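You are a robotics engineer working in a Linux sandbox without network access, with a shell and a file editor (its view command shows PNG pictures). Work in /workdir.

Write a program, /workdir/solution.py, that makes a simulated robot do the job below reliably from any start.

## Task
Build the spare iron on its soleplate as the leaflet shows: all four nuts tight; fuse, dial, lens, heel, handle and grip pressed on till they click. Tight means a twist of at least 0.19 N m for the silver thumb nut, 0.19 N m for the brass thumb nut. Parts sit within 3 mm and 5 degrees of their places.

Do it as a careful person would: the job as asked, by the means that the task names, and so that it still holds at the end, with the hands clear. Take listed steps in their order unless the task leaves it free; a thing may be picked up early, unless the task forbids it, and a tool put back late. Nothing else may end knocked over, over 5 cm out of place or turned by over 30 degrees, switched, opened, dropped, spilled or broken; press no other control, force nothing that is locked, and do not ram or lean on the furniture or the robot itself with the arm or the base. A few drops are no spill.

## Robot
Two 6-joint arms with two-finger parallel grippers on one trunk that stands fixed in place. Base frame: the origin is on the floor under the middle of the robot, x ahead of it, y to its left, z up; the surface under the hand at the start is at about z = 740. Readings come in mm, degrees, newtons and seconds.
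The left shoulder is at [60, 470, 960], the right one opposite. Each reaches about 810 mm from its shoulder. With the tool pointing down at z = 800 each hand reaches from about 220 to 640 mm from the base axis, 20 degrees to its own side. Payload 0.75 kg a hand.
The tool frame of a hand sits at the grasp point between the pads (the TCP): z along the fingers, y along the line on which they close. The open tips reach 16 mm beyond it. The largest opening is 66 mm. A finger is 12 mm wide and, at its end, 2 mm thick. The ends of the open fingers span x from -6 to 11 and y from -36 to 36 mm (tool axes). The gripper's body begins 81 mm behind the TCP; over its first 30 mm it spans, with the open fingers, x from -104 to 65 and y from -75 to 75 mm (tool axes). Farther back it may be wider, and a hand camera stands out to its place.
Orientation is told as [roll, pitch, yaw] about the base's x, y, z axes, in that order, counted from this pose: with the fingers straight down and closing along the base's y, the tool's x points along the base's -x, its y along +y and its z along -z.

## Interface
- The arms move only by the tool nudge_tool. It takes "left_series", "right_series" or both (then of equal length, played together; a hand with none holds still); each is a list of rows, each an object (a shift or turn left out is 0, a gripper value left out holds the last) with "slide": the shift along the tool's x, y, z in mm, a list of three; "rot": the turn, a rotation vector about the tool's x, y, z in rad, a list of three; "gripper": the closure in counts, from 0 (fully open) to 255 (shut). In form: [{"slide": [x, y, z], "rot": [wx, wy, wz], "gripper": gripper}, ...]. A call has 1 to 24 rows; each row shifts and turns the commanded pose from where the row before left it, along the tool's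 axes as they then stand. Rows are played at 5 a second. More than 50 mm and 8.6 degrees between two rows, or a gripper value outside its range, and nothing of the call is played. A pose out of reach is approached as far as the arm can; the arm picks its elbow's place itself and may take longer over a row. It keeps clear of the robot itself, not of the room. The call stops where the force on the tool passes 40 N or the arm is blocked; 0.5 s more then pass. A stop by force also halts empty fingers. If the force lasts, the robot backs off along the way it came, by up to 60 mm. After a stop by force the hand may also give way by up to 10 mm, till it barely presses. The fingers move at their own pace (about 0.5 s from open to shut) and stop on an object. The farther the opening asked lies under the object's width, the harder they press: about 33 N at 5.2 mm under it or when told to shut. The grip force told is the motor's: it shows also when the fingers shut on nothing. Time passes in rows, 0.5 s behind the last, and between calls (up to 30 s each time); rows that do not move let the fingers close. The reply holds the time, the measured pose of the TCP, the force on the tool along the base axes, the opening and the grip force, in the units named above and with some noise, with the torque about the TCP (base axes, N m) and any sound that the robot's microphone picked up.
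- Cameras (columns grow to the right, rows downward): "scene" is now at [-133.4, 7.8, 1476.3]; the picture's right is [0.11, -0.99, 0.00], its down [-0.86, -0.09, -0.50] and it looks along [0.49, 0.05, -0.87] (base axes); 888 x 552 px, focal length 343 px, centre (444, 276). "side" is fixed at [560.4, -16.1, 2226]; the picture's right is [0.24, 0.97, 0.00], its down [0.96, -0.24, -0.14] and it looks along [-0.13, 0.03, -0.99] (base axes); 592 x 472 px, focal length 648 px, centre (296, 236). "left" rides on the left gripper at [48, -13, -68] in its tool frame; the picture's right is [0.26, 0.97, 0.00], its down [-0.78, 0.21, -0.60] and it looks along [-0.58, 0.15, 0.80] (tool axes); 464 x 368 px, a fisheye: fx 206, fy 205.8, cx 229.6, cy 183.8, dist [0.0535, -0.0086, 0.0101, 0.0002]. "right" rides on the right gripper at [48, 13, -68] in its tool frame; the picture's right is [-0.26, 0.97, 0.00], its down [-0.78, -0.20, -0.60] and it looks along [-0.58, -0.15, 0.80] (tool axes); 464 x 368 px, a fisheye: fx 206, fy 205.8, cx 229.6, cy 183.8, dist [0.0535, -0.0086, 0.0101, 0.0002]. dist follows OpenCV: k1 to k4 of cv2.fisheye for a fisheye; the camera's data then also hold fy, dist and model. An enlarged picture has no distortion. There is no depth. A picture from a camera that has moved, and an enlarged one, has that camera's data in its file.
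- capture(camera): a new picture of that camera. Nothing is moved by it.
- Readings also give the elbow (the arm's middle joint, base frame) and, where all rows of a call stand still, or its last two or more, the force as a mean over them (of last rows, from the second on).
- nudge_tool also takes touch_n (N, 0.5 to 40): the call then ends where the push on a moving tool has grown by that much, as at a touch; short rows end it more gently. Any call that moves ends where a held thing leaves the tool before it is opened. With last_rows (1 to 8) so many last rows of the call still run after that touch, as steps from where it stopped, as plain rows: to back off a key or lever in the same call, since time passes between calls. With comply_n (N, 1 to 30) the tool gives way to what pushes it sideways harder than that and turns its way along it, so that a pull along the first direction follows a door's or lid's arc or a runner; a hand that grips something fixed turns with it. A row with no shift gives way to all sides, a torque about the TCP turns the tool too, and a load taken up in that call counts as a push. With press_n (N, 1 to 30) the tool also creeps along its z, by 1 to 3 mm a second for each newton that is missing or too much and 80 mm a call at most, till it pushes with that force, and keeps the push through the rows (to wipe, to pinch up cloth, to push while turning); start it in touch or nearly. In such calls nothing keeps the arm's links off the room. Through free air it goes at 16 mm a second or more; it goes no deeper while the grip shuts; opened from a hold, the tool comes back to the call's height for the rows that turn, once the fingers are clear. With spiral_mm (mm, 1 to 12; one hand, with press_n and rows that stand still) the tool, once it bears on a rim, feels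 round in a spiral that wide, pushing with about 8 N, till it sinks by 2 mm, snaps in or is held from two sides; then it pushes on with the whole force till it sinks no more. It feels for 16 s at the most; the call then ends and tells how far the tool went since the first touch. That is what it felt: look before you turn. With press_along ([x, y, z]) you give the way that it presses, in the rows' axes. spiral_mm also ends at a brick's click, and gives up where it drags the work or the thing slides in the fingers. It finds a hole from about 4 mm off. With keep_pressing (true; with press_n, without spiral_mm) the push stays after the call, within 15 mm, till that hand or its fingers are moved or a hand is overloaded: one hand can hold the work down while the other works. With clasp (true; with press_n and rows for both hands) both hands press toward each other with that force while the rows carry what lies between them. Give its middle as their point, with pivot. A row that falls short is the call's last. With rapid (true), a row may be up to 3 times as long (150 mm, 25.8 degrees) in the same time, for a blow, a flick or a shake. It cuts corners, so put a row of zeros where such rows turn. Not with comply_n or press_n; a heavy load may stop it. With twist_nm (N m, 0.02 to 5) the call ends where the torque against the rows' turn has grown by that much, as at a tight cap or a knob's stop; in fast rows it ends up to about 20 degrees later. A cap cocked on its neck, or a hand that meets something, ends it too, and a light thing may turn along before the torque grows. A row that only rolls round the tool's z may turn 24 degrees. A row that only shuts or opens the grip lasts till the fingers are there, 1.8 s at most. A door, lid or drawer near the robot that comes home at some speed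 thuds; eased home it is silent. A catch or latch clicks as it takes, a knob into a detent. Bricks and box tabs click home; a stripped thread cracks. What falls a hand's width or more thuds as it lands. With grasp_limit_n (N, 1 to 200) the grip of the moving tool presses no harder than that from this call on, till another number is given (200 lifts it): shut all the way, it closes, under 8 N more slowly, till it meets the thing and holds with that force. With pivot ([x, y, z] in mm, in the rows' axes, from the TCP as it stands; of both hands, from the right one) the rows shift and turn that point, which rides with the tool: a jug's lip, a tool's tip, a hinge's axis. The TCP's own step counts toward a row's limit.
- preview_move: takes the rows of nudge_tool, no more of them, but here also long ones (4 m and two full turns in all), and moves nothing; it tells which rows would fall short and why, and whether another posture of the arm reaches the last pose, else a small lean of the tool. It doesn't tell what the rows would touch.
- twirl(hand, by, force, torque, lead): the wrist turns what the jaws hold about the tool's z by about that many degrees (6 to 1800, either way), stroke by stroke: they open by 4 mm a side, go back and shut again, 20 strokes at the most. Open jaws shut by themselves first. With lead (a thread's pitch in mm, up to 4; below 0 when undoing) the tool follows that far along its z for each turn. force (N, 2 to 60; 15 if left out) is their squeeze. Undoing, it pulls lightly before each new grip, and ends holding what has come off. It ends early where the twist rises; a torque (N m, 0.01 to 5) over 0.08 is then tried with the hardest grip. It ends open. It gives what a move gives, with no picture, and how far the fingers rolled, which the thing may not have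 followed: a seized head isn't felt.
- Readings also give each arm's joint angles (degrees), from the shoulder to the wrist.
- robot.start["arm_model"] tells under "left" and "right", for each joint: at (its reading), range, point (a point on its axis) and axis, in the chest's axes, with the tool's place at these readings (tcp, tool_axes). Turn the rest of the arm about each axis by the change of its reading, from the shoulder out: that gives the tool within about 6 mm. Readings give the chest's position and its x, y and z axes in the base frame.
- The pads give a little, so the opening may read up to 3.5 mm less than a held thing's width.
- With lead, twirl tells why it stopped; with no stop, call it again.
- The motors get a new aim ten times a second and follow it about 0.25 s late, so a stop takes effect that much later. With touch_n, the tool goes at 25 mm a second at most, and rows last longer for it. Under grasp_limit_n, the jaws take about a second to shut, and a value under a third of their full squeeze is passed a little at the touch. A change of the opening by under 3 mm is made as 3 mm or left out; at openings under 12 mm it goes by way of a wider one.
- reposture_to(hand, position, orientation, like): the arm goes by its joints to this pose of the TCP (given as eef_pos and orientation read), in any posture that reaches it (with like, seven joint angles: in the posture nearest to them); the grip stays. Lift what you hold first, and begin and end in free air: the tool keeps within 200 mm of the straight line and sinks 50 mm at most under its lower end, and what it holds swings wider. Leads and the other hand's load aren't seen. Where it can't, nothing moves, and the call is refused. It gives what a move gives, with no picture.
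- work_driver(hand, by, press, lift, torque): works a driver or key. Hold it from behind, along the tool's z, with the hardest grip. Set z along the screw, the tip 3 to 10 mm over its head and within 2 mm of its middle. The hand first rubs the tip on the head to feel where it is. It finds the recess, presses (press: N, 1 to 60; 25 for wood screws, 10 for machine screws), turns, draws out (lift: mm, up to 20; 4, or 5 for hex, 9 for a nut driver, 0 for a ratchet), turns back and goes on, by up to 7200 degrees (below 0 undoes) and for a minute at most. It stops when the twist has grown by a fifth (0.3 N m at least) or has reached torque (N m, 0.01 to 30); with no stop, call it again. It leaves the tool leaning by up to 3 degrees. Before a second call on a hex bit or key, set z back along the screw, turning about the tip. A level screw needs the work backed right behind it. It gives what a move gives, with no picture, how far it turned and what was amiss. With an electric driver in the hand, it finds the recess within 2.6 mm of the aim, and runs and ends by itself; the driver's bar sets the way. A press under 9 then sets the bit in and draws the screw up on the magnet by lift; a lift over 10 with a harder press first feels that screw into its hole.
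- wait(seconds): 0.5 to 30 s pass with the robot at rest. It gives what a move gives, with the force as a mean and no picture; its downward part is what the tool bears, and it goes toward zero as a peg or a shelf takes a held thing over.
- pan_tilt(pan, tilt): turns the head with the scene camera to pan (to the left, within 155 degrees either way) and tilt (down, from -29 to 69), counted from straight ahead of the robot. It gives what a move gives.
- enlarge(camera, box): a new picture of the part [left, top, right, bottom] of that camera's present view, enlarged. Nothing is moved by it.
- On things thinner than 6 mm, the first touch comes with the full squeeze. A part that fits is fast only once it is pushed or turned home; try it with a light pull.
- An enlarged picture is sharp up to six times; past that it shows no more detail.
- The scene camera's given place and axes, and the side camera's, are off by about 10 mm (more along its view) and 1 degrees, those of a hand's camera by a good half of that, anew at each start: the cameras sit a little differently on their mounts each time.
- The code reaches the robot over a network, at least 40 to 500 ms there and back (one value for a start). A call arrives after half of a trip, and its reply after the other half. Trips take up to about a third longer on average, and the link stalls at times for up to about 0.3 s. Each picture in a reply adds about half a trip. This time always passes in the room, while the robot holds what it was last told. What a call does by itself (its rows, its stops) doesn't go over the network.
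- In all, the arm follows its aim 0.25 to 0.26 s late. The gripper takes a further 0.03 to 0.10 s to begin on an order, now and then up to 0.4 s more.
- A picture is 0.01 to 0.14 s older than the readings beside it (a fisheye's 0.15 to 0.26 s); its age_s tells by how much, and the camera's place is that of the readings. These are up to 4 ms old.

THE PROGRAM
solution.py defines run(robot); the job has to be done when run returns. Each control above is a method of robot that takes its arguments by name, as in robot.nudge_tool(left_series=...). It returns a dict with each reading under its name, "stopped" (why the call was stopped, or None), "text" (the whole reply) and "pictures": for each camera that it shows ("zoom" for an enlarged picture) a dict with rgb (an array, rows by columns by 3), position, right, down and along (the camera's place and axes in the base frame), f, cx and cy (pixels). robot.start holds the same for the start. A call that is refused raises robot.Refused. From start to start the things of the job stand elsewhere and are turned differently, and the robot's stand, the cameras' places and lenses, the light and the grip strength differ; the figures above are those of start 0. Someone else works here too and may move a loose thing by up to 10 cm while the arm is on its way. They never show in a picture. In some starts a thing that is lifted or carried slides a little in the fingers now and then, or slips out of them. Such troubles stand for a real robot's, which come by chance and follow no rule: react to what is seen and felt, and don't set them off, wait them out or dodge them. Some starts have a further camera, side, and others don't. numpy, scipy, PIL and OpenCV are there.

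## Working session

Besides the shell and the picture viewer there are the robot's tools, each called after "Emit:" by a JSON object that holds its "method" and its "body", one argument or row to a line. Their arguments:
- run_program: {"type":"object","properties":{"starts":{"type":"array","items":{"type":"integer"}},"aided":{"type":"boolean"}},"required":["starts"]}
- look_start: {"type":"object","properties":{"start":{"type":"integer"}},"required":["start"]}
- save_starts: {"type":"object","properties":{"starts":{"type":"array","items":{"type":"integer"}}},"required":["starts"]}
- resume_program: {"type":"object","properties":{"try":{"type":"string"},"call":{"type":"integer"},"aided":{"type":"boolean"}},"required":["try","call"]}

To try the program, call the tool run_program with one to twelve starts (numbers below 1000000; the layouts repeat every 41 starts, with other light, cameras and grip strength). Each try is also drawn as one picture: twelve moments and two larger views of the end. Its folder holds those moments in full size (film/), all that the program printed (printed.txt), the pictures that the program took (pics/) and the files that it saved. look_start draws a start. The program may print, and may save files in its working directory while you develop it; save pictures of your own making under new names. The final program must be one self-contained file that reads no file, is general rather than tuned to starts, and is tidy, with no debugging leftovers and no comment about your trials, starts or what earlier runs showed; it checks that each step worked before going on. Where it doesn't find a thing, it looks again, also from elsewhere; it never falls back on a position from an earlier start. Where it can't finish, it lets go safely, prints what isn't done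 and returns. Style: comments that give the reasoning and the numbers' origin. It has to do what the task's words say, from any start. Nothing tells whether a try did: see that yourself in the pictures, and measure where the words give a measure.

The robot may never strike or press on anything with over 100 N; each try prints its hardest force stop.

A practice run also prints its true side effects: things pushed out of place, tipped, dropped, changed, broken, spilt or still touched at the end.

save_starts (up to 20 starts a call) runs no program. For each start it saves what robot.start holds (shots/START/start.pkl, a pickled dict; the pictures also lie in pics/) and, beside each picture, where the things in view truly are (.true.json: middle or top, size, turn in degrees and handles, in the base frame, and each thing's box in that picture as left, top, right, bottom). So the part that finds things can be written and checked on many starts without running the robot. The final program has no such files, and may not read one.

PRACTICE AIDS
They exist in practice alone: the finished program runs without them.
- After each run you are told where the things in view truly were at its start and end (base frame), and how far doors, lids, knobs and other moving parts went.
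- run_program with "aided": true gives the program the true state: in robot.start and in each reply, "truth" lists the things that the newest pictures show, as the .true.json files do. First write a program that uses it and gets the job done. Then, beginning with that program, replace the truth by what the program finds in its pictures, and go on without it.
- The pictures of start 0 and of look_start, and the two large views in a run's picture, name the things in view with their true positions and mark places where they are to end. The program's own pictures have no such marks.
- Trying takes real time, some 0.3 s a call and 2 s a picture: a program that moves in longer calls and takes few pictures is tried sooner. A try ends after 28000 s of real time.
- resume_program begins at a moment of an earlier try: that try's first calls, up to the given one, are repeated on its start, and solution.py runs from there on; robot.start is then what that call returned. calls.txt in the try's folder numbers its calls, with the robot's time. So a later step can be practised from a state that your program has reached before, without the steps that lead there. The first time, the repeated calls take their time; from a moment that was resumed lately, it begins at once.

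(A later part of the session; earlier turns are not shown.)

Emit:
{"method": "run_program", "body": {
  "starts": [3,12,22,34,19,0,8,2,24,35],
  "aided": true
}}

```text
start 3: the program ran to its end; ended at 177 s after 147 calls; force stops 0; side effects: none; picture: runs/024_start3/film.png
truly, at the start (base frame, mm): brown heating element middle [394.0, 400.0, 758.0], turned -90.0 degrees; white insulating plate middle [482.0, 400.0, 758.0], turned -90.0 degrees; black pressure plate middle [581.0, 494.0, 756.0], turned 92.0 degrees; white spacer middle [355.0, 296.0, 756.0], turned 122.0 degrees; white spacer middle [326.0, 213.0, 756.0], turned -113.0 degrees; blue thermostat middle [658.0, 329.0, 760.0], turned -77.0 degrees; white terminal block middle [564.0, 231.0, 758.0], turned -90.0 degrees; teal skirt middle [560.0, -228.0, 760.0], turned -90.0 degrees; cream hood middle [424.0, -225.0, 767.0], turned -90.0 degrees; silver thumb nut middle [485.0, 502.0, 751.0], turned -150.0 degrees; silver thumb nut middle [465.0, 239.0, 753.0], turned 55.0 degrees; red fuse middle [571.0, 277.0, 755.0], turned 129.0 degrees; brass thumb nut middle [306.0, -331.0, 753.0], turned -107.0 degrees; brass thumb nut middle [325.0, -387.0, 753.0], turned -90.0 degrees; heat dial middle [487.0, -422.0, 752.0], turned 64.0 degrees; orange lamp lens middle [380.0, -370.0, 754.0], turned -124.0 degrees
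truly, at the end (base frame, mm): brown heating element middle [394.0, 400.0, 758.0], turned -90.0 degrees; white insulating plate middle [482.0, 400.0, 758.0], turned -90.0 degrees; black pressure plate middle [581.0, 494.0, 756.0], turned 92.0 degrees; white spacer middle [355.0, 296.0, 756.0], turned 122.0 degrees; white spacer middle [326.0, 213.0, 756.0], turned -113.0 degrees; blue thermostat middle [658.0, 329.0, 760.0], turned -77.0 degrees; white terminal block middle [564.0, 231.0, 758.0], turned -90.0 degrees; teal skirt middle [560.0, -228.0, 760.0], turned -90.0 degrees; cream hood middle [424.0, -225.0, 767.0], turned -90.0 degrees; silver thumb nut middle [485.0, 502.0, 751.0], turned -150.0 degrees; silver thumb nut middle [465.0, 239.0, 753.0], turned 55.0 degrees; red fuse middle [571.0, 277.0, 755.0], turned 129.0 degrees; brass thumb nut middle [306.0, -331.0, 753.0], turned -107.0 degrees; brass thumb nut middle [325.0, -387.0, 753.0], turned -90.0 degrees; heat dial middle [487.0, -422.0, 752.0], turned 64.0 degrees; orange lamp lens middle [380.0, -370.0, 754.0], turned -124.0 degrees
Stopped Missing('the part slipped out of the fingers')
 cpu 26 mem 344

start 12: the program ran to its end; ended at 250 s after 174 calls; force stops 0; side effects: dry heel is still touched; picture: runs/024_start12/film.png
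truly, at the start (base frame, mm): brown heating element middle [402.0, 398.0, 758.0], turned -90.0 degrees; white insulating plate middle [490.0, 398.0, 758.0], turned -90.0 degrees; black pressure plate middle [662.0, 417.0, 752.0], turned -130.0 degrees; white spacer middle [429.0, 308.0, 756.0], turned -100.0 degrees; white spacer middle [424.0, 237.0, 756.0], turned 103.0 degrees; blue thermostat middle [602.0, 302.0, 768.0], turned 35.0 degrees; white terminal block middle [572.0, 230.0, 758.0], turned -90.0 degrees; teal skirt middle [560.0, -228.0, 760.0], turned -90.0 degrees; cream hood middle [424.0, -225.0, 767.0], turned -90.0 degrees; silver thumb nut middle [469.0, 499.0, 752.0], turned 178.0 degrees; silver thumb nut middle [472.0, 249.0, 753.0], turned -25.0 degrees; red fuse middle [549.0, 293.0, 755.0], turned 41.0 degrees; brass thumb nut middle [325.0, -330.0, 753.0], turned -90.0 degrees; brass thumb nut middle [304.0, -400.0, 753.0], turned 127.0 degrees; heat dial middle [470.0, -380.0, 754.0], turned -90.0 degrees; orange lamp lens middle [429.0, -389.0, 754.0], turned -152.0 degrees
truly, at the end (base frame, mm): brown heating element middle [402.0, 398.0, 758.0], turned -90.0 degrees; white insulating plate middle [490.0, 398.0, 758.0], turned -90.0 degrees; black pressure plate middle [662.0, 417.0, 752.0], turned -130.0 degrees; white spacer middle [429.0, 308.0, 756.0], turned -100.0 degrees; white spacer middle [424.0, 237.0, 756.0], turned 103.0 degrees; blue thermostat middle [602.0, 302.0, 768.0], turned 35.0 degrees; white terminal block middle [572.0, 230.0, 758.0], turned -90.0 degrees; teal skirt middle [560.0, -228.0, 760.0], turned -90.0 degrees; cream hood middle [424.0, -225.0, 767.0], turned -90.0 degrees; silver thumb nut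 middle [469.0, 499.0, 752.0], turned 178.0 degrees; silver thumb nut middle [472.0, 249.0, 753.0], turned -25.0 degrees; red fuse middle [549.0, 293.0, 755.0], turned 41.0 degrees; brass thumb nut middle [325.0, -330.0, 753.0], turned -90.0 degrees; brass thumb nut middle [304.0, -400.0, 753.0], turned 127.0 degrees; heat dial middle [470.0, -380.0, 754.0], turned -90.0 degrees; orange lamp lens middle [429.0, -389.0, 754.0], turned -152.0 degrees
Stopped Missing('the heel slipped out of the fingers')
 cpu 32 mem 332

start 22: the program ran to its end; ended at 389 s after 371 calls; force stops 0; side effects: dry grip is still touched; picture: runs/024_start22/film.png
truly, at the start (base frame, mm): brown heating element middle [452.0, 349.0, 758.0], turned -90.0 degrees; white insulating plate middle [540.0, 349.0, 758.0], turned -90.0 degrees; black pressure plate middle [596.0, 465.0, 753.0], turned 130.0 degrees; white spacer middle [322.0, 274.0, 748.0], turned -138.0 degrees; white spacer middle [359.0, 201.0, 756.0], turned -118.0 degrees; blue thermostat middle [655.0, 238.0, 768.0], turned 125.0 degrees; white terminal block middle [568.0, 156.0, 758.0], turned 137.0 degrees; teal skirt middle [595.0, -262.0, 760.0], turned -89.0 degrees; cream hood middle [474.0, -275.0, 767.0], turned -90.0 degrees; silver thumb nut middle [321.0, 423.0, 745.0], turned -72.0 degrees; silver thumb nut middle [456.0, 176.0, 753.0], turned 179.0 degrees; red fuse middle [705.0, 360.0, 747.0], turned 105.0 degrees; brass thumb nut middle [337.0, -364.0, 750.0], turned 61.0 degrees; brass thumb nut middle [375.0, -437.0, 753.0], turned -90.0 degrees; heat dial middle [462.0, -472.0, 752.0], turned 76.0 degrees; orange lamp lens middle [545.0, -473.0, 746.0], turned -87.0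 degrees
truly, at the end (base frame, mm): brown heating element middle [452.0, 349.0, 758.0], turned -90.0 degrees; white insulating plate middle [540.0, 349.0, 758.0], turned -90.0 degrees; black pressure plate middle [596.0, 465.0, 753.0], turned 130.0 degrees; white spacer middle [322.0, 274.0, 748.0], turned -138.0 degrees; white spacer middle [359.0, 201.0, 756.0], turned -118.0 degrees; blue thermostat middle [655.0, 238.0, 768.0], turned 125.0 degrees; white terminal block middle [568.0, 156.0, 758.0], turned 137.0 degrees; teal skirt middle [529.0, -9.0, 772.0], turned -90.0 degrees; cream hood middle [528.0, -8.0, 804.0], turned -90.0 degrees; silver thumb nut middle [321.0, 423.0, 745.0], turned -72.0 degrees; silver thumb nut middle [456.0, 176.0, 753.0], turned 179.0 degrees; red fuse middle [705.0, 360.0, 747.0], turned 105.0 degrees; brass thumb nut middle [337.0, -364.0, 750.0], turned 61.0 degrees; brass thumb nut middle [375.0, -437.0, 753.0], turned -90.0 degrees; heat dial middle [462.0, -472.0, 752.0], turned 76.0 degrees; orange lamp lens middle [545.0, -473.0, 746.0], turned -87.0 degrees
Stopped Trouble('there is no place to set the grip down')
Stopped Trouble('there is no place to set the grip down')
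skirt:44 hood:38 handl:34 grip:FAIL86 cpu 59 mem 341

start 34: the program ran to its end; ended at 221 s after 155 calls; force stops 0; side effects: dry heel is still touched; picture: runs/024_start34/film.png
truly, at the start (base frame, mm): brown heating element middle [402.0, 399.0, 758.0], turned -90.0 degrees; white insulating plate middle [490.0, 399.0, 758.0], turned -90.0 degrees; black pressure plate middle [592.0, 443.0, 763.0], turned 104.0 degrees; white spacer middle [424.0, 512.0, 747.0], turned -175.0 degrees; white spacer middle [328.0, 209.0, 756.0], turned 30.0 degrees; blue thermostat middle [687.0, 452.0, 760.0], turned 78.0 degrees; white terminal block middle [554.0, 246.0, 758.0], turned -7.0 degrees; teal skirt middle [560.0, -228.0, 760.0], turned -90.0 degrees; cream hood middle [424.0, -225.0, 767.0], turned -90.0 degrees; silver thumb nut middle [365.0, 274.0, 753.0], turned 38.0 degrees; silver thumb nut middle [487.0, 208.0, 753.0], turned 77.0 degrees; red fuse middle [660.0, 303.0, 747.0], turned 112.0 degrees; brass thumb nut middle [299.0, -274.0, 753.0], turned 170.0 degrees; brass thumb nut middle [322.0, -363.0, 753.0], turned 80.0 degrees; heat dial middle [470.0, -380.0, 754.0], turned -90.0 degrees; orange lamp lens middle [419.0, -373.0, 754.0], turned 73.0 degrees
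truly, at the end (base frame, mm): brown heating element middle [402.0, 399.0, 758.0], turned -90.0 degrees; white insulating plate middle [490.0, 399.0, 758.0], turned -90.0 degrees; black pressure plate middle [592.0, 443.0, 763.0], turned 104.0 degrees; white spacer middle [424.0, 512.0, 747.0], turned -175.0 degrees; white spacer middle [328.0, 209.0, 756.0], turned 30.0 degrees; blue thermostat middle [687.0, 452.0, 760.0], turned 78.0 degrees; white terminal block middle [554.0, 246.0, 758.0], turned -7.0 degrees; teal skirt middle [560.0, -228.0, 760.0], turned -90.0 degrees; cream hood middle [424.0, -225.0, 767.0], turned -90.0 degrees; silver thumb nut middle [365.0, 274.0, 753.0], turned 38.0 degrees; silver thumb nut middle [487.0, 208.0, 753.0], turned 77.0 degrees; red fuse middle [660.0, 303.0, 747.0], turned 112.0 degrees; brass thumb nut middle [299.0, -274.0, 753.0], turned 170.0 degrees; brass thumb nut middle [322.0, -363.0, 753.0], turned 80.0 degrees; heat dial middle [470.0, -380.0, 754.0], turned -90.0 degrees; orange lamp lens middle [419.0, -373.0, 754.0], turned 73.0 degrees
Stopped Missing('the part slipped out of the fingers')
 cpu 38 mem 337

start 19: the program ran to its end; ended at 908 s after 864 calls; force stops 9, the hardest at 43 N; side effects: none; picture: runs/024_start19/film.png
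truly, at the start (base frame, mm): brown heating element middle [402.0, 299.0, 758.0], turned -90.0 degrees; white insulating plate middle [490.0, 299.0, 758.0], turned -90.0 degrees; black pressure plate middle [659.0, 329.0, 751.0], turned -66.0 degrees; white spacer middle [327.0, 199.0, 756.0], turned 89.0 degrees; white spacer middle [437.0, 148.0, 756.0], turned -60.0 degrees; blue thermostat middle [524.0, 410.0, 764.0], turned -94.0 degrees; white terminal block middle [604.0, 111.0, 758.0], turned -42.0 degrees; teal skirt middle [560.0, -328.0, 760.0], turned -90.0 degrees; cream hood middle [424.0, -325.0, 767.0], turned -90.0 degrees; silver thumb nut middle [287.0, 187.0, 750.0], turned -47.0 degrees; silver thumb nut middle [355.0, 112.0, 753.0], turned 151.0 degrees; red fuse middle [555.0, 201.0, 755.0], turned -71.0 degrees; brass thumb nut middle [287.0, -439.0, 750.0], turned -71.0 degrees; brass thumb nut middle [316.0, -519.0, 752.0], turned -135.0 degrees; heat dial middle [495.0, -500.0, 754.0], turned 34.0 degrees; orange lamp lens middle [399.0, -502.0, 754.0], turned 48.0 degrees
truly, at the end (base frame, mm): brown heating element middle [402.0, 299.0, 758.0], turned -90.0 degrees; white insulating plate middle [490.0, 299.0, 758.0], turned -90.0 degrees; black pressure plate middle [659.0, 329.0, 751.0], turned -66.0 degrees; white spacer middle [327.0, 199.0, 756.0], turned 88.0 degrees; white spacer middle [437.0, 148.0, 756.0], turned -60.0 degrees; blue thermostat middle [524.0, 410.0, 764.0], turned -94.0 degrees; white terminal block middle [604.0, 111.0, 758.0], turned -42.0 degrees; teal skirt middle [480.0, -61.0, 772.0], turned -90.0 degrees; cream hood middle [479.0, -60.0, 804.0], turned -89.0 degrees; silver thumb nut middle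 [287.0, 187.0, 750.0], turned -47.0 degrees; silver thumb nut middle [355.0, 112.0, 753.0], turned 151.0 degrees; red fuse middle [555.0, 201.0, 755.0], turned -71.0 degrees; brass thumb nut middle [287.0, -438.0, 750.0], turned -71.0 degrees; brass thumb nut middle [316.0, -519.0, 752.0], turned -135.0 degrees; heat dial middle [495.0, -500.0, 754.0], turned 34.0 degrees; orange lamp lens middle [479.0, -126.0, 820.0], turned 110.0 degrees
Stopped Late()
skirt:42 hood:43 heel:FAIL283 lens:59 handl:114 grip:FAIL282 cpu 89 mem 340

start 0: the program ran to its end; ended at 666 s after 418 calls; force stops 0; side effects: none; picture: runs/024_start0/film.png
truly, at the start (base frame, mm): brown heating element middle [402.0, 399.0, 758.0], turned -90.0 degrees; white insulating plate middle [490.0, 399.0, 758.0], turned -90.0 degrees; black pressure plate middle [616.0, 468.0, 758.0], turned -137.0 degrees; white spacer middle [342.0, 298.0, 756.0], turned -132.0 degrees; white spacer middle [432.0, 243.0, 756.0], turned 146.0 degrees; blue thermostat middle [650.0, 353.0, 760.0], turned 104.0 degrees; white terminal block middle [598.0, 235.0, 758.0], turned -96.0 degrees; teal skirt middle [560.0, -228.0, 760.0], turned -90.0 degrees; cream hood middle [424.0, -225.0, 767.0], turned -90.0 degrees; silver thumb nut middle [426.0, 520.0, 745.0], turned -102.0 degrees; silver thumb nut middle [478.0, 209.0, 753.0], turned 37.0 degrees; red fuse middle [687.0, 290.0, 747.0], turned 23.0 degrees; brass thumb nut middle [317.0, -348.0, 753.0], turned 31.0 degrees; brass thumb nut middle [308.0, -255.0, 753.0], turned -27.0 degrees; heat dial middle [470.0, -380.0, 754.0], turned -90.0 degrees; orange lamp lens middle [394.0, -403.0, 754.0], turned -134.0 degrees
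truly, at the end (base frame, mm): brown heating element middle [402.0, 399.0, 758.0], turned -90.0 degrees; white insulating plate middle [490.0, 399.0, 758.0], turned -90.0 degrees; black pressure plate middle [616.0, 468.0, 758.0], turned -137.0 degrees; white spacer middle [342.0, 298.0, 756.0], turned -132.0 degrees; white spacer middle [432.0, 243.0, 756.0], turned 146.0 degrees; blue thermostat middle [650.0, 353.0, 760.0], turned 104.0 degrees; white terminal block middle [598.0, 235.0, 758.0], turned -96.0 degrees; teal skirt middle [480.0, 40.0, 772.0], turned -90.0 degrees; cream hood middle [480.0, 42.0, 804.0], turned -90.0 degrees; silver thumb nut middle [426.0, 520.0, 745.0], turned -102.0 degrees; silver thumb nut middle [478.0, 209.0, 753.0], turned 37.0 degrees; red fuse middle [687.0, 290.0, 747.0], turned 23.0 degrees; brass thumb nut middle [481.0, 89.0, 819.0], turned 102.0 degrees; brass thumb nut middle [480.0, 9.0, 819.0], turned 8.0 degrees; heat dial middle [470.0, -379.0, 754.0], turned -90.0 degrees; orange lamp lens middle [394.0, -402.0, 754.0], turned -135.0 degrees
skirt:62 hood:40 brass:174 brass:229 handl:55 grip:39 cpu 31 mem 337

start 8: the program ran to its end; ended at 907 s after 690 calls; force stops 9, the hardest at 40 N; side effects: none; picture: runs/024_start8/film.png
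truly, at the start (base frame, mm): brown heating element middle [402.0, 299.0, 758.0], turned -90.0 degrees; white insulating plate middle [490.0, 299.0, 758.0], turned -90.0 degrees; black pressure plate middle [661.0, 300.0, 747.0], turned 99.0 degrees; white spacer middle [478.0, 171.0, 756.0], turned 174.0 degrees; white spacer middle [401.0, 114.0, 756.0], turned -39.0 degrees; blue thermostat middle [566.0, 214.0, 768.0], turned 30.0 degrees; white terminal block middle [572.0, 130.0, 758.0], turned -90.0 degrees; teal skirt middle [560.0, -328.0, 760.0], turned -90.0 degrees; cream hood middle [424.0, -325.0, 767.0], turned -90.0 degrees; silver thumb nut middle [274.0, 287.0, 745.0], turned -8.0 degrees; silver thumb nut middle [330.0, 144.0, 753.0], turned -69.0 degrees; red fuse middle [581.0, 374.0, 755.0], turned 47.0 degrees; brass thumb nut middle [325.0, -430.0, 753.0], turned -90.0 degrees; brass thumb nut middle [325.0, -487.0, 753.0], turned -90.0 degrees; heat dial middle [470.0, -480.0, 754.0], turned -90.0 degrees; orange lamp lens middle [364.0, -468.0, 754.0], turned -180.0 degrees
truly, at the end (base frame, mm): brown heating element middle [402.0, 299.0, 758.0], turned -90.0 degrees; white insulating plate middle [490.0, 299.0, 758.0], turned -90.0 degrees; black pressure plate middle [661.0, 300.0, 747.0], turned 99.0 degrees; white spacer middle [478.0, 171.0, 756.0], turned 174.0 degrees; white spacer middle [401.0, 114.0, 756.0], turned -39.0 degrees; blue thermostat middle [566.0, 214.0, 768.0], turned 30.0 degrees; white terminal block middle [572.0, 130.0, 758.0], turned -90.0 degrees; teal skirt middle [479.0, 69.0, 774.0], turned 11.0 degrees; cream hood middle [479.0, 75.0, 805.0], turned 12.0 degrees; silver thumb nut middle [274.0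, 287.0, 745.0], turned -8.0 degrees; silver thumb nut middle [330.0, 144.0, 753.0], turned -68.0 degrees; red fuse middle [581.0, 374.0, 755.0], turned 48.0 degrees; brass thumb nut middle [322.0, -430.0, 753.0], turned -91.0 degrees; brass thumb nut middle [432.0, 68.0, 822.0], turned 98.0 degrees; heat dial middle [466.0, -483.0, 754.0], turned -92.0 degrees; orange lamp lens middle [478.0, -122.0, 760.0], turned -97.0 degrees
Stopped Late()
skirt:83 hood:40 brass:209 heel:FAIL393 lens:FAIL104 cpu 90 mem 332

start 2: the program ran to its end; ended at 205 s after 177 calls; force stops 15, the hardest at 40 N; side effects: dry weight is still touched; picture: runs/024_start2/film.png
truly, at the start (base frame, mm): brown heating element middle [452.0, 349.0, 758.0], turned -90.0 degrees; white insulating plate middle [540.0, 349.0, 758.0], turned -90.0 degrees; black pressure plate middle [725.0, 379.0, 747.0], turned 80.0 degrees; white spacer middle [478.0, 218.0, 756.0], turned -111.0 degrees; white spacer middle [377.0, 151.0, 756.0], turned 100.0 degrees; blue thermostat middle [607.0, 282.0, 768.0], turned -72.0 degrees; white terminal block middle [647.0, 188.0, 758.0], turned -94.0 degrees; teal skirt middle [610.0, -278.0, 760.0], turned -90.0 degrees; cream hood middle [474.0, -275.0, 767.0], turned -90.0 degrees; silver thumb nut middle [435.0, 240.0, 753.0], turned -90.0 degrees; silver thumb nut middle [491.0, 142.0, 752.0], turned -177.0 degrees; red fuse middle [616.0, 474.0, 747.0], turned -123.0 degrees; brass thumb nut middle [375.0, -380.0, 753.0], turned -90.0 degrees; brass thumb nut middle [353.0, -424.0, 753.0], turned 132.0 degrees; heat dial middle [538.0, -419.0, 754.0], turned 97.0 degrees; orange lamp lens middle [448.0, -463.0,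 754.0], turned -87.0 degrees
truly, at the end (base frame, mm): brown heating element middle [529.0, -13.0, 768.0], turned -90.0 degrees; white insulating plate middle [529.0, -13.0, 772.0], turned -90.0 degrees; black pressure plate middle [668.0, 408.0, 780.0], turned 111.0 degrees; white spacer middle [471.0, 218.0, 756.0], turned -110.0 degrees; white spacer middle [372.0, 149.0, 756.0], turned 101.0 degrees; blue thermostat middle [599.0, 284.0, 768.0], turned -72.0 degrees; white terminal block middle [641.0, 191.0, 758.0], turned -93.0 degrees; teal skirt middle [610.0, -278.0, 760.0], turned -90.0 degrees; cream hood middle [474.0, -275.0, 767.0], turned -90.0 degrees; silver thumb nut middle [428.0, 239.0, 753.0], turned -89.0 degrees; silver thumb nut middle [486.0, 141.0, 752.0], turned -170.0 degrees; red fuse middle [616.0, 474.0, 747.0], turned -123.0 degrees; brass thumb nut middle [375.0, -380.0, 753.0], turned -90.0 degrees; brass thumb nut middle [353.0, -424.0, 753.0], turned 132.0 degrees; heat dial middle [538.0, -419.0, 754.0], turned 97.0 degrees; orange lamp lens middle [448.0, -463.0, 754.0], turned -87.0 degrees
Stopped Trouble('the arm was stopped on its way (stopped in row 3 (left hand): the force on the tool passed its limit at 40 N (the readings are from after the
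Stopped Trouble('the arm was stopped on its way (stopped in row 4 (left hand): the force on the tool passed its limit at 40 N (the readings are from after the
eleme:42 insul:44 press:FAIL52 cpu 26 mem 338

start 24: the program ran to its end; ended at 909 s after 616 calls; force stops 1, the hardest at 40 N; side effects: none; picture: runs/024_start24/film.png
truly, at the start (base frame, mm): brown heating element middle [452.0, 349.0, 758.0], turned -90.0 degrees; white insulating plate middle [540.0, 349.0, 758.0], turned -90.0 degrees; black pressure plate middle [603.0, 432.0, 755.0], turned -41.0 degrees; white spacer middle [330.0, 258.0, 747.0], turned 75.0 degrees; white spacer middle [454.0, 176.0, 756.0], turned 104.0 degrees; blue thermostat middle [624.0, 287.0, 768.0], turned -30.0 degrees; white terminal block middle [657.0, 169.0, 758.0], turned 23.0 degrees; teal skirt middle [610.0, -278.0, 760.0], turned -90.0 degrees; cream hood middle [474.0, -275.0, 767.0], turned -90.0 degrees; silver thumb nut middle [349.0, 206.0, 753.0], turned -123.0 degrees; silver thumb nut middle [341.0, 156.0, 752.0], turned -71.0 degrees; red fuse middle [544.0, 211.0, 755.0], turned -144.0 degrees; brass thumb nut middle [375.0, -380.0, 753.0], turned -90.0 degrees; brass thumb nut middle [337.0, -463.0, 750.0], turned 63.0 degrees; heat dial middle [498.0, -425.0, 754.0], turned -23.0 degrees; orange lamp lens middle [600.0, -498.0, 747.0], turned 174.0 degrees
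truly, at the end (base frame, mm): brown heating element middle [452.0, 349.0, 758.0], turned -90.0 degrees; white insulating plate middle [540.0, 349.0, 758.0], turned -90.0 degrees; black pressure plate middle [603.0, 432.0, 755.0], turned -41.0 degrees; white spacer middle [330.0, 258.0, 747.0], turned 75.0 degrees; white spacer middle [454.0, 176.0, 756.0], turned 104.0 degrees; blue thermostat middle [624.0, 287.0, 768.0], turned -30.0 degrees; white terminal block middle [533.0, 70.0, 776.0], turned 90.0 degrees; teal skirt middle [532.0, -11.0, 772.0], turned -90.0 degrees; cream hood middle [532.0, -10.0, 804.0], turned -90.0 degrees; silver thumb nut middle [349.0, 206.0, 753.0], turned -123.0 degrees; silver thumb nut middle [341.0, 156.0, 752.0], turned -72.0 degrees; red fuse middle [544.0, 211.0, 755.0], turned -144.0 degrees; brass thumb nut middle [375.0, -380.0, 753.0], turned -90.0 degrees; brass thumb nut middle [337.0, -463.0, 750.0], turned 64.0 degrees; heat dial middle [498.0, -425.0, 754.0], turned -23.0 degrees; orange lamp lens middle [600.0, -498.0, 747.0], turned 174.0 degrees
Stopped Late()
termi:182 skirt:456 hood:FAIL184 cpu 127 mem 337

start 35: the program ran to its end; ended at 766 s after 717 calls; force stops 6, the hardest at 40 N; side effects: none; picture: runs/024_start35/film.png
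truly, at the start (base frame, mm): brown heating element middle [502.0, 449.0, 758.0], turned -90.0 degrees; white insulating plate middle [590.0, 449.0, 758.0], turned -90.0 degrees; black pressure plate middle [666.0, 553.0, 754.0], turned -79.0 degrees; white spacer middle [506.0, 320.0, 756.0], turned 4.0 degrees; white spacer middle [558.0, 261.0, 756.0], turned 154.0 degrees; blue thermostat middle [656.0, 326.0, 768.0], turned 81.0 degrees; white terminal block middle [651.0, 271.0, 758.0], turned 133.0 degrees; teal skirt middle [660.0, -178.0, 760.0], turned -90.0 degrees; cream hood middle [524.0, -175.0, 767.0], turned -90.0 degrees; silver thumb nut middle [397.0, 334.0, 753.0], turned -137.0 degrees; silver thumb nut middle [456.0, 295.0, 753.0], turned 136.0 degrees; red fuse middle [644.0, 415.0, 755.0], turned 158.0 degrees; brass thumb nut middle [425.0, -280.0, 753.0], turned -90.0 degrees; brass thumb nut middle [425.0, -337.0, 753.0], turned -90.0 degrees; heat dial middle [570.0, -330.0, 754.0], turned -90.0 degrees; orange lamp lens middle [474.0, -329.0, 754.0], turned -6.0 degrees
truly, at the end (base frame, mm): brown heating element middle [579.0, 88.0, 768.0], turned -90.0 degrees; white insulating plate middle [579.0, 88.0, 772.0], turned -90.0 degrees; black pressure plate middle [579.0, 89.0, 781.0], turned -90.0 degrees; white spacer middle [506.0, 320.0, 756.0], turned 4.0 degrees; white spacer middle [558.0, 261.0, 756.0], turned 154.0 degrees; blue thermostat middle [579.0, 100.0, 802.0], turned 90.0 degrees; white terminal block middle [651.0, 271.0, 758.0], turned 133.0 degrees; teal skirt middle [578.0, 89.0, 772.0], turned -90.0 degrees; cream hood middle [578.0, 93.0, 804.0], turned -90.0 degrees; silver thumb nut middle [397.0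, 334.0, 753.0], turned -137.0 degrees; silver thumb nut middle [456.0, 295.0, 753.0], turned 136.0 degrees; red fuse middle [644.0, 415.0, 755.0], turned 158.0 degrees; brass thumb nut middle [425.0, -280.0, 753.0], turned -90.0 degrees; brass thumb nut middle [425.0, -337.0, 753.0], turned -90.0 degrees; heat dial middle [579.0, 100.0, 821.0], turned -90.0 degrees; orange lamp lens middle [474.0, -329.0, 754.0], turned -6.0 degrees
eleme:38 insul:31 press:145 therm:36 skirt:88 hood:79 heel:101 dial:76 handl:35 grip:65 cpu 47 mem 337
```

```bash
cd /workdir; for s in 3 12 22 34; do echo == $s; grep -v " sight \| neighbour \|calibrated" runs/024_start$s/notes.txt | cut -c1-150 | head -32; done
```

```text
== 3
#16 t0 - survey  [] [] [-1.  -8.2] [-0.3  0. ]
#37 t64 r EDGE 6 24
#41 t70 r examine heel [1] sup 0.76 n399 step [3.9 0.9 0.5] [ 0.9 -1.6 -1.3]
#52 t80 r grasp heel -2.0 [ 0.7 -1.5 -2. ] 66.0 [ 14.2  58.1  55.  -17.   30.5  16.1]
#53 t81 r width heel 54.5 53
#56 t83 r hold heel [2] sup 0.66 n214 step [-1.2  3.9 -2.6] [11.6  1.5  0.7]
#57 t86 r EDGE width 6 53.6 6.2
#58 t88 r EDGE width 6 53.6 6.3
#59 t90 r EDGE width 6 53.6 6.2
#60 t90 r hold heel [3] sup 0.80 n210 step [-0.1  0.6  0.1] [0.7 0.4 0.7]
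#69 t99 r EDGE 15 20
#73 t101 r examine heel [4] sup 0.79 n352 step [ 0.5 -5.1  0.5] [-9.7 -3.3 -0.9]
#73 t101 r EDGE 15 24
#77 t104 r examine heel [5] sup 0.79 n392 step [-0.4  0.1 -0.1] [-2.2  0.9 -0.4]
#84 t110 r grasp heel -0.6 [ 0.1 -0.  -0.6] 66.0 [ 14.2  57.7  56.  -18.   29.1  16.5]
#85 t111 r width heel 52.0 53
#88 t114 r hold heel [6] sup 0.79 n203 step [-0.4 -0.7  0.2] [0.2 1.3 1.5]
#89 t116 r EDGE width 15 51.8 12.6
#90 t118 r EDGE width 15 51.8 12.6
#91 t120 r EDGE width 15 51.8 12.8
#92 t120 r hold heel [7] sup 0.78 n204 step [-0.1  0.1 -0.1] [ 0.3 -0.1  0. ]
#97 t126 r EDGE 200 24
#101 t128 r examine heel [8] sup 0.80 n399 step [-0.5  1.  -2.1] [-1.  -1.5 -0.4]
#113 t139 r grasp heel -2.1 [ 0.9 -1.1 -2.1] 66.0 [ 14.2  58.3  54.7 -16.3  30.   13.7]
#114 t141 r width heel 52.2 53
#116 t142 r hold heel [9] sup 0.77 n206 step [-0.6 -0.4 -0.7] [0.3 1.4 1.4]
#117 t144 r EDGE width 200 52.2 32.8
#118 t146 r EDGE width 200 52.2 32.9
#119 t149 r EDGE width 200 52.2 32.4
#120 t149 r hold heel [10] sup 0.78 n206 step [-0.1  0.  -0. ] [ 0.2 -0.1  0. ]
#125 t154 r EDGE 6 24
#129 t157 r examine heel [11] sup 0.80 n404 step [ 0.2  0.5 -0.3] [-0.  -0.4 -0.4]
== 12
#11 t0 - survey  [] [] [-0.2  0. ] [ 0.1 -0.1]
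#32 t67 r EDGE 6 29
#36 t73 r examine heel [1] sup 0.78 n415 step [1.9 3.3 0.3] [4.  1.2 1.2]
#46 t85 r grasp heel 15.4 [-0.7  0.7 15.4] 66.0 [  15.1   61.3   56.7  -70.    12.2 -105.9]
#46 t85 r EDGE trouble 6 something is in the way of the fingers at the heel
#56 t0 - survey  [] [] [-0.   0.1] [-0.1 -0.1]
#56 t0 - EDGE 15 27
#61 t108 r examine heel [2] sup 0.71 n401 step [-0.2  0.7  1.1] [ 2.   0.5 -0.2]
#71 t120 r grasp heel -0.4 [-0.1 -0.2 -0.4] 66.0 [  14.7   63.1   51.8  -38.6   16.9 -136.8]
#72 t121 r width heel 51.7 53
#75 t124 r hold heel [3] sup 0.86 n168 step [-0.3 -2.1 -3.4] [-3.5 -0.5 -0.2]
#75 t124 r EDGE trouble 15 the heel has slid in the fingers
#83 t141 r hold heel [4] sup 0.86 n340 step [-0.   0.1  0. ] [0.2 0.7 0. ]
#106 t0 - survey  [] [] [0.  0.1] [-0.1 -0.1]
#106 t0 - EDGE 200 18
#110 t174 r examine heel [5] sup 0.82 n390 step [-2.6  2.4  0.4] [ 0.1 -0.   0.6]
#128 t194 r grasp heel -0.6 [-0.2  1.2 -0.6] 66.0 [ -5.4  12.2 135.7  25.8  19.9 -63.3]
#129 t196 r width heel 50.5 53
#131 t197 r hold heel [6] sup 0.76 n209 step [ 0.8 -0.5 -0. ] [-0.6 -0.4 -0.6]
#132 t200 r EDGE width 200 50.5 30.4
#133 t202 r EDGE width 200 50.5 31.0
#134 t204 r EDGE width 200 50.5 30.9
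#135 t204 r hold heel [7] sup 0.77 n210 step [-0.1  0.1 -0.1] [ 0.1  0.1 -0. ]
#142 t214 r EDGE 6 18
#146 t216 r examine heel [8] sup 0.80 n379 step [-1.9 -0.1 -0.9] [1.5 0.9 1.7]
#163 t235 r grasp heel -1.6 [ 0.5  1.1 -1.6] 66.0 [ -6.5  12.5 135.4  28.9  19.9 -69.2]
#164 t236 r width heel 52.8 53
#166 t238 r hold heel [9] sup 0.58 n216 step [-6.9 11.1 -5.2] [28.5 18.6 -0.1]
#166 t238 r EDGE trouble 6 the heel has slid in the fingers
#173 t248 r STOP  Missing('the heel slipped out of the fingers')
== 22
#17 t0 - survey  [] [] [-0.1 -0.1] [ 0.1 -0.1]
#39 t74 r EDGE 6 26
#43 t80 r examine heel [1] sup 0.62 n388 step [-1.7  0.2  1.7] [3.8 0.  1.3]
#52 t88 r grasp heel -0.5 [-0.  -0.3 -0.5] 66.0 [ 13.9  58.4  59.9 -45.2  17.5  48.6]
#53 t89 r width heel 56.2 53
#54 t90 r EDGE trouble 6 the fingers did not shut on the heel
#69 t0 - survey  ['heel'] [] [-0.1 -0.1] [ 0.1 -0.1]
#69 t0 - EDGE 15 26
#73 t109 r examine heel [2] sup 0.68 n384 step [-2.8  0.8  1.9] [ 3.1 -0.1  1.2]
#79 t115 r grasp heel -0.3 [-0.   0.5 -0.3] 66.0 [ 13.4  58.1  59.4 -45.   21.1  51.1]
#80 t116 r width heel 52.1 53
#83 t118 r hold heel [3] sup 0.80 n228 step [0.1 0.7 1.1] [-0.8  1.   0.5]
#84 t120 r EDGE width 15 52.1 14.5
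#85 t122 r EDGE width 15 52.1 14.4
#86 t124 r EDGE width 15 52.1 14.2
#87 t124 r hold heel [4] sup 0.80 n228 step [ 0.   0.1 -0. ] [0.2 0.2 0.1]
#97 t134 r EDGE 200 25
#102 t142 r examine heel [5] sup 0.74 n411 step [ 0.8  1.1 -0.2] [ 2.2 -0.9 -0.5]
#107 t146 r grasp heel 0.0 [ 0.4 -0.9  0. ] 66.0 [  13.3   59.    54.8  -31.5   28.4 -142. ]
#108 t148 r width heel 53.2 53
#111 t150 r hold heel [6] sup 0.74 n172 step [-0.3 -0.5  0.3] [-1.2  0.7 -0. ]
#112 t152 r EDGE width 200 53.2 31.0
#113 t154 r EDGE width 200 53.2 30.6
#114 t156 r EDGE width 200 53.2 30.3
#115 t156 r hold heel [7] sup 0.74 n172 step [-0.  0. -0.] [0.1 0.  0. ]
#122 t163 r EDGE 6 25
#126 t165 r examine heel [8] sup 0.71 n412 step [-0.1  0.9 -0.6] [ 0.3 -0.9  0.3]
#133 t172 r grasp heel -0.5 [-0.4 -0.9 -0.5] 66.0 [  13.2   59.9   52.9  -28.    29.6 -146.1]
#134 t172 r width heel 54.3 53
#136 t174 r hold heel [9] sup 0.64 n163 step [-0.   0.  -0.5] [-0.9  0.2  0.6]
#137 t176 r EDGE width 6 53.6 6.9
#138 t178 r EDGE width 6 53.6 7.3
== 34
#11 t0 - survey  [] [] [-0.  0.] [-0.  0.]
#32 t66 r EDGE 6 27
#37 t77 r examine heel [1] sup 0.73 n414 step [1.9 1.9 1. ] [ 1.  -0.5  0.2]
#45 t86 r grasp heel -4.8 [ 0.2 -1.4 -4.8] 66.0 [  8.3  64.5  48.2  38.3  31.8 121.9]
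#46 t87 r width heel 57.3 53
#47 t88 r EDGE trouble 6 the fingers did not shut on the heel
#56 t0 - survey  ['heel'] [] [0. 0.] [-0.   0.1]
#56 t0 - EDGE 15 27
#60 t109 r examine heel [2] sup 0.72 n413 step [2.1 2.1 1.5] [ 1.  -0.6  0. ]
#69 t119 r grasp heel -0.9 [ 0.5 -0.1 -0.9] 66.0 [  8.4  64.2  48.1  37.8  31.6 122.5]
#70 t120 r width heel 54.3 53
#73 t122 r hold heel [3] sup 0.27 n122 step [  9.  -16.9  22.2] [-23.7 -15.1  -3.6]
#74 t125 r EDGE width 15 54.3 12.7
#75 t128 r EDGE width 15 54.3 12.8
#76 t130 r EDGE width 15 54.3 12.8
#77 t130 r hold heel [4] sup 0.25 n116 step [  7.1 -14.4  20.1] [-22.2 -13.7  -3.9]
#84 t139 r EDGE 200 27
#88 t141 r examine heel [5] sup 0.32 n414 step [5.8 5.  1.5] [-7.6 11.5 10.5]
#88 t141 r trial heel [6] sup 0.72 n208 step [ 0.1 -0.1  1.6] [-0.1  0.2 -0. ]
#88 t141 r EDGE 200 27
#92 t145 r examine heel [7] sup 0.76 n413 step [0.6 0.5 0.7] [0.2 0.1 0. ]
#101 t155 r grasp heel -0.1 [-0.2 -1.2 -0.1] 66.0 [  8.2  63.4  49.8  40.3  30.1 120.1]
#102 t156 r width heel 52.5 53
#105 t159 r hold heel [8] sup 0.30 n171 step [ 5.3 -1.2  3.2] [ 1.5 -4.4  6.5]
#105 t159 r EDGE trouble 200 the heel has slid in the fingers
#109 t165 r hold heel [9] sup 0.64 n315 step [ 0.1 -0.4 -0.7] [ 0.3 -4.  -0.1]
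#130 t0 - survey  ['heel'] [] [0.  0.1] [-0.1  0.1]
#130 t0 - EDGE 6 18
#134 t196 r examine heel [10] sup 0.79 n373 step [1.2 0.4 0.8] [ 0.8 -0.3 -0.1]
#147 t210 r grasp heel -0.8 [ 0.8  0.9 -0.8] 66.0 [ -3.   13.5 133.2  18.   22.9 -54. ]
#148 t211 r width heel 54.3 53
#150 t213 r hold heel [11] sup 0.72 n207 step [-7.1 11.3 -5.3] [30.7 17.9  0.4]
```

```bash
cd /workdir; for s in 2; do echo == $s; grep -v " sight \| neighbour \|calibrated" runs/024_start$s/notes.txt | cut -c1-150 | sed -n '18,60p'; done; awk '$1>=140 && $1<=160 {print $1,$3,"load",$22,"F",$23,$24,$25,"w",$29, "dq", ($4-$10)*57.3,($5-$11)*57.3,($6-$12)*57.3,($8-$14)*57.3}' runs/024_start2/play.txt
```

```text
== 2
#87 t118 l width insulator 55.2 56.5
#89 t120 l hold insulator [7] sup 0.86 n293 step [-0.5  0.5  0.3] [-0.1  0.   0.5]
#93 t124 l hold insulator [8] sup 0.86 n581 step [-0.2  0.   0.1] [-0.2  0.1 -0.1]
#93 t124 l guide insulator [9] sup 0.64 n16 step [ 0.  -0.5 -0. ] [-0.  -0.   0.1]
#100 t130 l entry insulator 50.1 54.4 [ 0.3  0.8 50.1] 0.0
#123 t147 l seat insulator 4.1 0.0 [-0.5  0.6  4.1]
#128 t151 l examine insulator [10] sup 0.84 n542 step [ 0.7 -0.9 -3.2] [ 0.4 -0.1 -0.3]
#128 t151 l check insulator 0.9 0.8 0.6 True
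#128 t151 l STEP pressure plate 
#128 t151 l route pressure plate 8.6 0 127 [-520.2 -108.6    0. ]
#132 t157 l examine pressure plate [11] sup 0.70 n591 step [-0.4  0.4 -0.7] [-0.2  0.   0.2]
#138 t163 l grasp pressure plate 0.2 [ 0.3 -1.1  0.2] 55.0 [-8.4 58.2 58.6 -2.  30.1  0.3]
#139 t164 l width pressure plate 32.7 33
#144 t170 l TROUBLE pressure plate the pressure plate does not come up
#146 t173 l TROUBLE pressure plate the arm was stopped on its way (stopped in row 4 (left hand): the force on the tool passed its limit at 40 N (the r
#148 t175 l TROUBLE pressure plate the arm was stopped on its way (stopped in row 4 (left hand): the force on the tool passed its limit at 40 N (the r
#150 t177 l TROUBLE pressure plate the arm was stopped on its way (stopped in row 4 (left hand): the force on the tool passed its limit at 40 N (the r
#153 t180 l TROUBLE pressure plate the arm was stopped on its way (stopped in row 4 (left hand): the force on the tool passed its limit at 40 N (the r
#156 t183 l TROUBLE pressure plate the arm was stopped on its way (stopped in row 3 (left hand): the force on the tool passed its limit at 40 N (the r
#158 t185 l TROUBLE pressure plate the arm was stopped on its way (stopped in row 3 (left hand): the force on the tool passed its limit at 40 N (the r
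#160 t187 l TROUBLE pressure plate the arm was stopped on its way (stopped in row 4 (left hand): the force on the tool passed its limit at 40 N (the r
#162 t189 l TROUBLE pressure plate the arm was stopped on its way (stopped in row 3 (left hand): the force on the tool passed its limit at 40 N (the r
#164 t191 l TROUBLE pressure plate the arm was stopped on its way (stopped in row 3 (left hand): the force on the tool passed its limit at 40 N (the r
#166 t193 l TROUBLE pressure plate the arm was stopped on its way (stopped in row 4 (left hand): the force on the tool passed its limit at 40 N (the r
#168 t195 l TROUBLE pressure plate the arm was stopped on its way (stopped in row 4 (left hand): the force on the tool passed its limit at 40 N (the r
#171 t198 l TROUBLE pressure plate the arm was stopped on its way (stopped in row 3 (left hand): the force on the tool passed its limit at 40 N (the r
#173 t200 l TROUBLE pressure plate the arm was stopped on its way (stopped in row 3 (left hand): the force on the tool passed its limit at 40 N (the r
#173 t200 l FAILED pressure plate the pressure plate could not be fitted: the arm was stopped on its way (stopped in row 3 (left hand): the force on t
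#175 t203 l STOP  Trouble('the arm was stopped on its way (stopped in row 3 (left hand): the force on the tool passed its limit at 40 N (the readings 
#177 t205 l STOP  Trouble('the arm was stopped on its way (stopped in row 4 (left hand): the force on the tool passed its limit at 40 N (the readings 
140 4 load 0.00000 F 28.10000 -4.10000 -13.90000 w 32.70000 dq 0.050424 -5.20456 -0.042402 -0.059019
141 4 load 10.00000 F 13.30000 -1.70000 -16.20000 w 32.70000 dq -0.164451 -5.97983 -1.29097 -0.338643
142 4 load 20.00000 F 26.50000 -3.30000 -19.30000 w 32.70000 dq -0.047559 -6.63649 -1.49209 0.028077
144 3 load 30.00000 F -0.40000 0.50000 -8.30000 w 32.70000 dq 0.151272 -7.38597 -0.283062 0.9741
146 17 load 30.00000 F -1.90000 0.70000 -8.40000 w 32.70000 dq -4.28719 -30.9368 59.8109 17.9458
148 17 load 30.00000 F -1.30000 0.60000 -9.00000 w 32.70000 dq -4.13477 -30.9139 60.1616 16.3941
150 17 load 30.00000 F -1.10000 -0.40000 -9.10000 w 32.70000 dq -4.05913 -30.7237 60.075 13.5217
151 1 load 30.00000 F 15.10000 -2.70000 -13.50000 w 32.70000 dq -0.112308 -5.43089 -0.990144 -0.630873
153 16 load 30.00000 F -1.60000 0.90000 -9.60000 w 32.70000 dq -3.84884 -30.6039 60.4108 12.4118
154 1 load 30.00000 F 3.70000 -1.10000 -12.20000 w 32.70000 dq 0.010314 -5.39308 -0.543204 -0.619413
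156 16 load 30.00000 F -2.50000 0.70000 -9.40000 w 32.70000 dq -3.53656 -30.4865 61.5964 11.3397
158 16 load 30.00000 F -1.50000 0.80000 -8.10000 w 32.70000 dq -3.41623 -30.4876 62.0679 10.228
160 16 load 30.00000 F 9.30000 -1.60000 -9.20000 w 32.70000 dq -3.22427 -29.7479 61.4004 9.01845
```

```bash
cd /workdir; grep -A1 -E "^#(138|139|140|141|142|143|144|145|146|147) " runs/024_start2/spy.txt | cut -c1-1000 | sed 's/right_force.*right_joint angles[^|]*|//' ; awk '$1>=137 && $1<=146 {print $1,$3,"load",$22,"F",$23,$24,$25,"aim",$4*57.3,$5*57.3,$6*57.3,$7*57.3,$8*57.3,"q",$10*57.3,$11*57.3,$12*57.3,$13*57.3,$14*57.3}' runs/024_start2/play.txt
```

```text
#138 nudge_tool {'left_series': 1}
   clock: 162.6 | left_force: [-16.8, 2.5, 4.6] | left_torque: [0.02, 0.22, 0.01] | left_width: 54.9 | left_finger_force: 0.1 | left_joint angles: [8.4, 58.4, 0.0, 58.3, 2.0, 30.3, -0.2] |  left joints allow a turn about the tool's z of: [170.0, -170.0]
#139 nudge_tool {'left_series': 2}
   clock: 164.0 | left_force: [16.3, -2.5, -0.4] | left_torque: [0.23, 0.36, 0.0] | left_width: 32.7 | left_finger_force: 30.9 | left_joint angles: [8.4, 58.3, 0.0, 58.4, 1.9, 30.1, -0.4] |  left joints allow a turn about the tool's z of: [170.0, -170.0]
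#140 nudge_tool {'left_series': 4}
   clock: 165.4 | left_force: [28.1, -4.1, -13.9] | left_torque: [-0.01, -0.28, -0.03] | left_width: 32.7 | left_finger_force: 31.0 | left_joint angles: [8.3, 57.5, 0.0, 58.8, 1.9, 33.2, -0.4] |  left joints allow a turn about the tool's z of: [170.0, -170.0]
#141 nudge_tool {'left_series': 4}
   clock: 166.8 | left_force: [13.3, -1.7, -16.2] | left_torque: [-0.03, 0.05, 0.04] | left_width: 32.7 | left_finger_force: 30.4 | left_joint angles: [8.4, 57.4, 0.0, 58.9, 1.9, 32.4, -0.4] |  left joints allow a turn about the tool's z of: [170.0, -170.0]
#142 nudge_tool {'left_series': 4}
   clock: 168.1 | left_force: [26.5, -3.3, -19.3] | left_torque: [0.17, 0.34, -0.01] | left_width: 32.7 | left_finger_force: 31.0 | left_joint angles: [8.5, 57.3, 0.0, 58.5, 1.5, 31.9, 0.1] |  left joints allow a turn about the tool's z of: [170.0, -170.0]
#143 nudge_tool {'left_series': 3}
   clock: 169.7 | left_force: [7.0, -1.5, -2.4] | left_torque: [0.06, 0.3, -0.03] | left_width: 32.7 | left_finger_force: 31.1 | left_joint angles: [8.4, 57.2, 0.0, 58.5, 2.5, 31.5, -0.5] |  left joints allow a turn about the tool's z of: [170.0, -170.0] | stops so far: 1 | stopped in row 3 (left hand): the arm was blocked; the commanded pose is now the measured one
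#144 reposture_to {'hand': 'left', 'position': [740.1627128474154, 365.3894969006944, 837.7307435184791], 'orientation': [-2.665336853667942, -40.43290352845169, -6.186517343459491], 'like': [8.4, 57.2, 0.0, 58.5, 2.5, 31.5, -0.5]}
   clock: 170.5 | left_force: [-0.4, 0.5, -8.3] | left_torque: [-0.04, 0.21, 0.04] | left_width: 32.7 | left_finger_force: 30.9 | left_joint angles: [8.4, 57.3, 0.0, 57.5, 2.5, 30.4, -0.6] |  stops so far: 1
#145 nudge_tool {'left_series': 17}
   clock: 171.9 | left_force: [-14.9, 1.2, 0.3] | left_torque: [0.06, 0.14, -0.04] | left_width: 33.0 | left_finger_force: 30.7 | left_joint angles: [8.6, 57.2, 0.0, 58.2, 0.9, 34.0, 3.4] |  left joints allow a turn about the tool's z of: [170.0, -170.0] | stops so far: 2, the hardest at 40 N | stopped in row 4 (left hand): the force on the tool passed its limit at 40 N (the readings are from after the stop); the commanded pose is now the measured one
#146 reposture_to {'hand': 'left', 'position': [734.2054133449061, 366.6141015728397, 833.9703275348779], 'orientation': [-3.826930281727521, -37.95513468087097, -3.1922815409174685], 'like': [8.6, 57.2, 0.0, 58.2, 0.9, 34.0, 3.4]}
   clock: 172.7 | left_force: [-1.9, 0.7, -8.4] | left_torque: [-0.05, 0.16, 0.02] | left_width: 32.7 | left_finger_force: 31.2 | left_joint angles: [8.6, 57.2, 0.0, 57.2, 1.0, 32.9, 3.3] |  stops so far: 2, the hardest at 40 N
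#147 nudge_tool {'left_series': 17}
   clock: 174.0 | left_force: [-14.4, 2.7, -1.1] | left_torque: [0.0, 0.15, 0.02] | left_width: 32.7 | left_finger_force: 31.1 | left_joint angles: [8.7, 57.1, 0.0, 57.9, -0.1, 35.4, 5.7] |  left joints allow a turn about the tool's z of: [180.0, -170.0] | stops so far: 3, the hardest at 40 N | stopped in row 4 (left hand): the force on the tool passed its limit at 40 N (the readings are from after the stop); the commanded pose is now the measured one
137 1 load 0.00000 F -15.90000 0.30000 4.40000 aim -8.32569 57.669 57.5682 -2.09202 30.1793 q -8.40591 57.9297 58.5457 -2.00206 30.5111
138 1 load 0.00000 F -16.80000 2.50000 4.60000 aim -8.28787 58.0741 57.4891 -1.76427 29.8562 q -8.39502 58.1893 58.5824 -2.03243 30.1146
139 2 load 0.00000 F 16.30000 -2.50000 -0.40000 aim -8.39502 56.6032 58.2323 -2.03243 30.0647 q -8.36465 58.1841 58.6523 -1.88975 29.957
140 4 load 0.00000 F 28.10000 -4.10000 -13.90000 aim -8.28673 52.1367 58.9686 -1.62216 33.0839 q -8.33715 57.3413 59.011 -1.95851 33.1429
141 4 load 10.00000 F 13.30000 -1.70000 -16.20000 aim -8.50962 51.3689 57.7103 -1.63477 32.0095 q -8.34517 57.3487 59.0012 -1.87142 32.3481
142 4 load 20.00000 F 26.50000 -3.30000 -19.30000 aim -8.50962 50.6016 57.1522 -1.64795 31.935 q -8.46206 57.2381 58.6443 -1.54137 31.9069
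144 3 load 30.00000 F -0.40000 0.50000 -8.30000 aim -8.22943 49.8338 57.2937 -2.00149 31.3603 q -8.3807 57.2198 57.5768 -2.50974 30.3862
146 17 load 30.00000 F -1.90000 0.70000 -8.40000 aim -12.857 26.095 117.365 49.2006 50.6389 q -8.56979 57.0318 57.5538 -0.956337 32.6931
```

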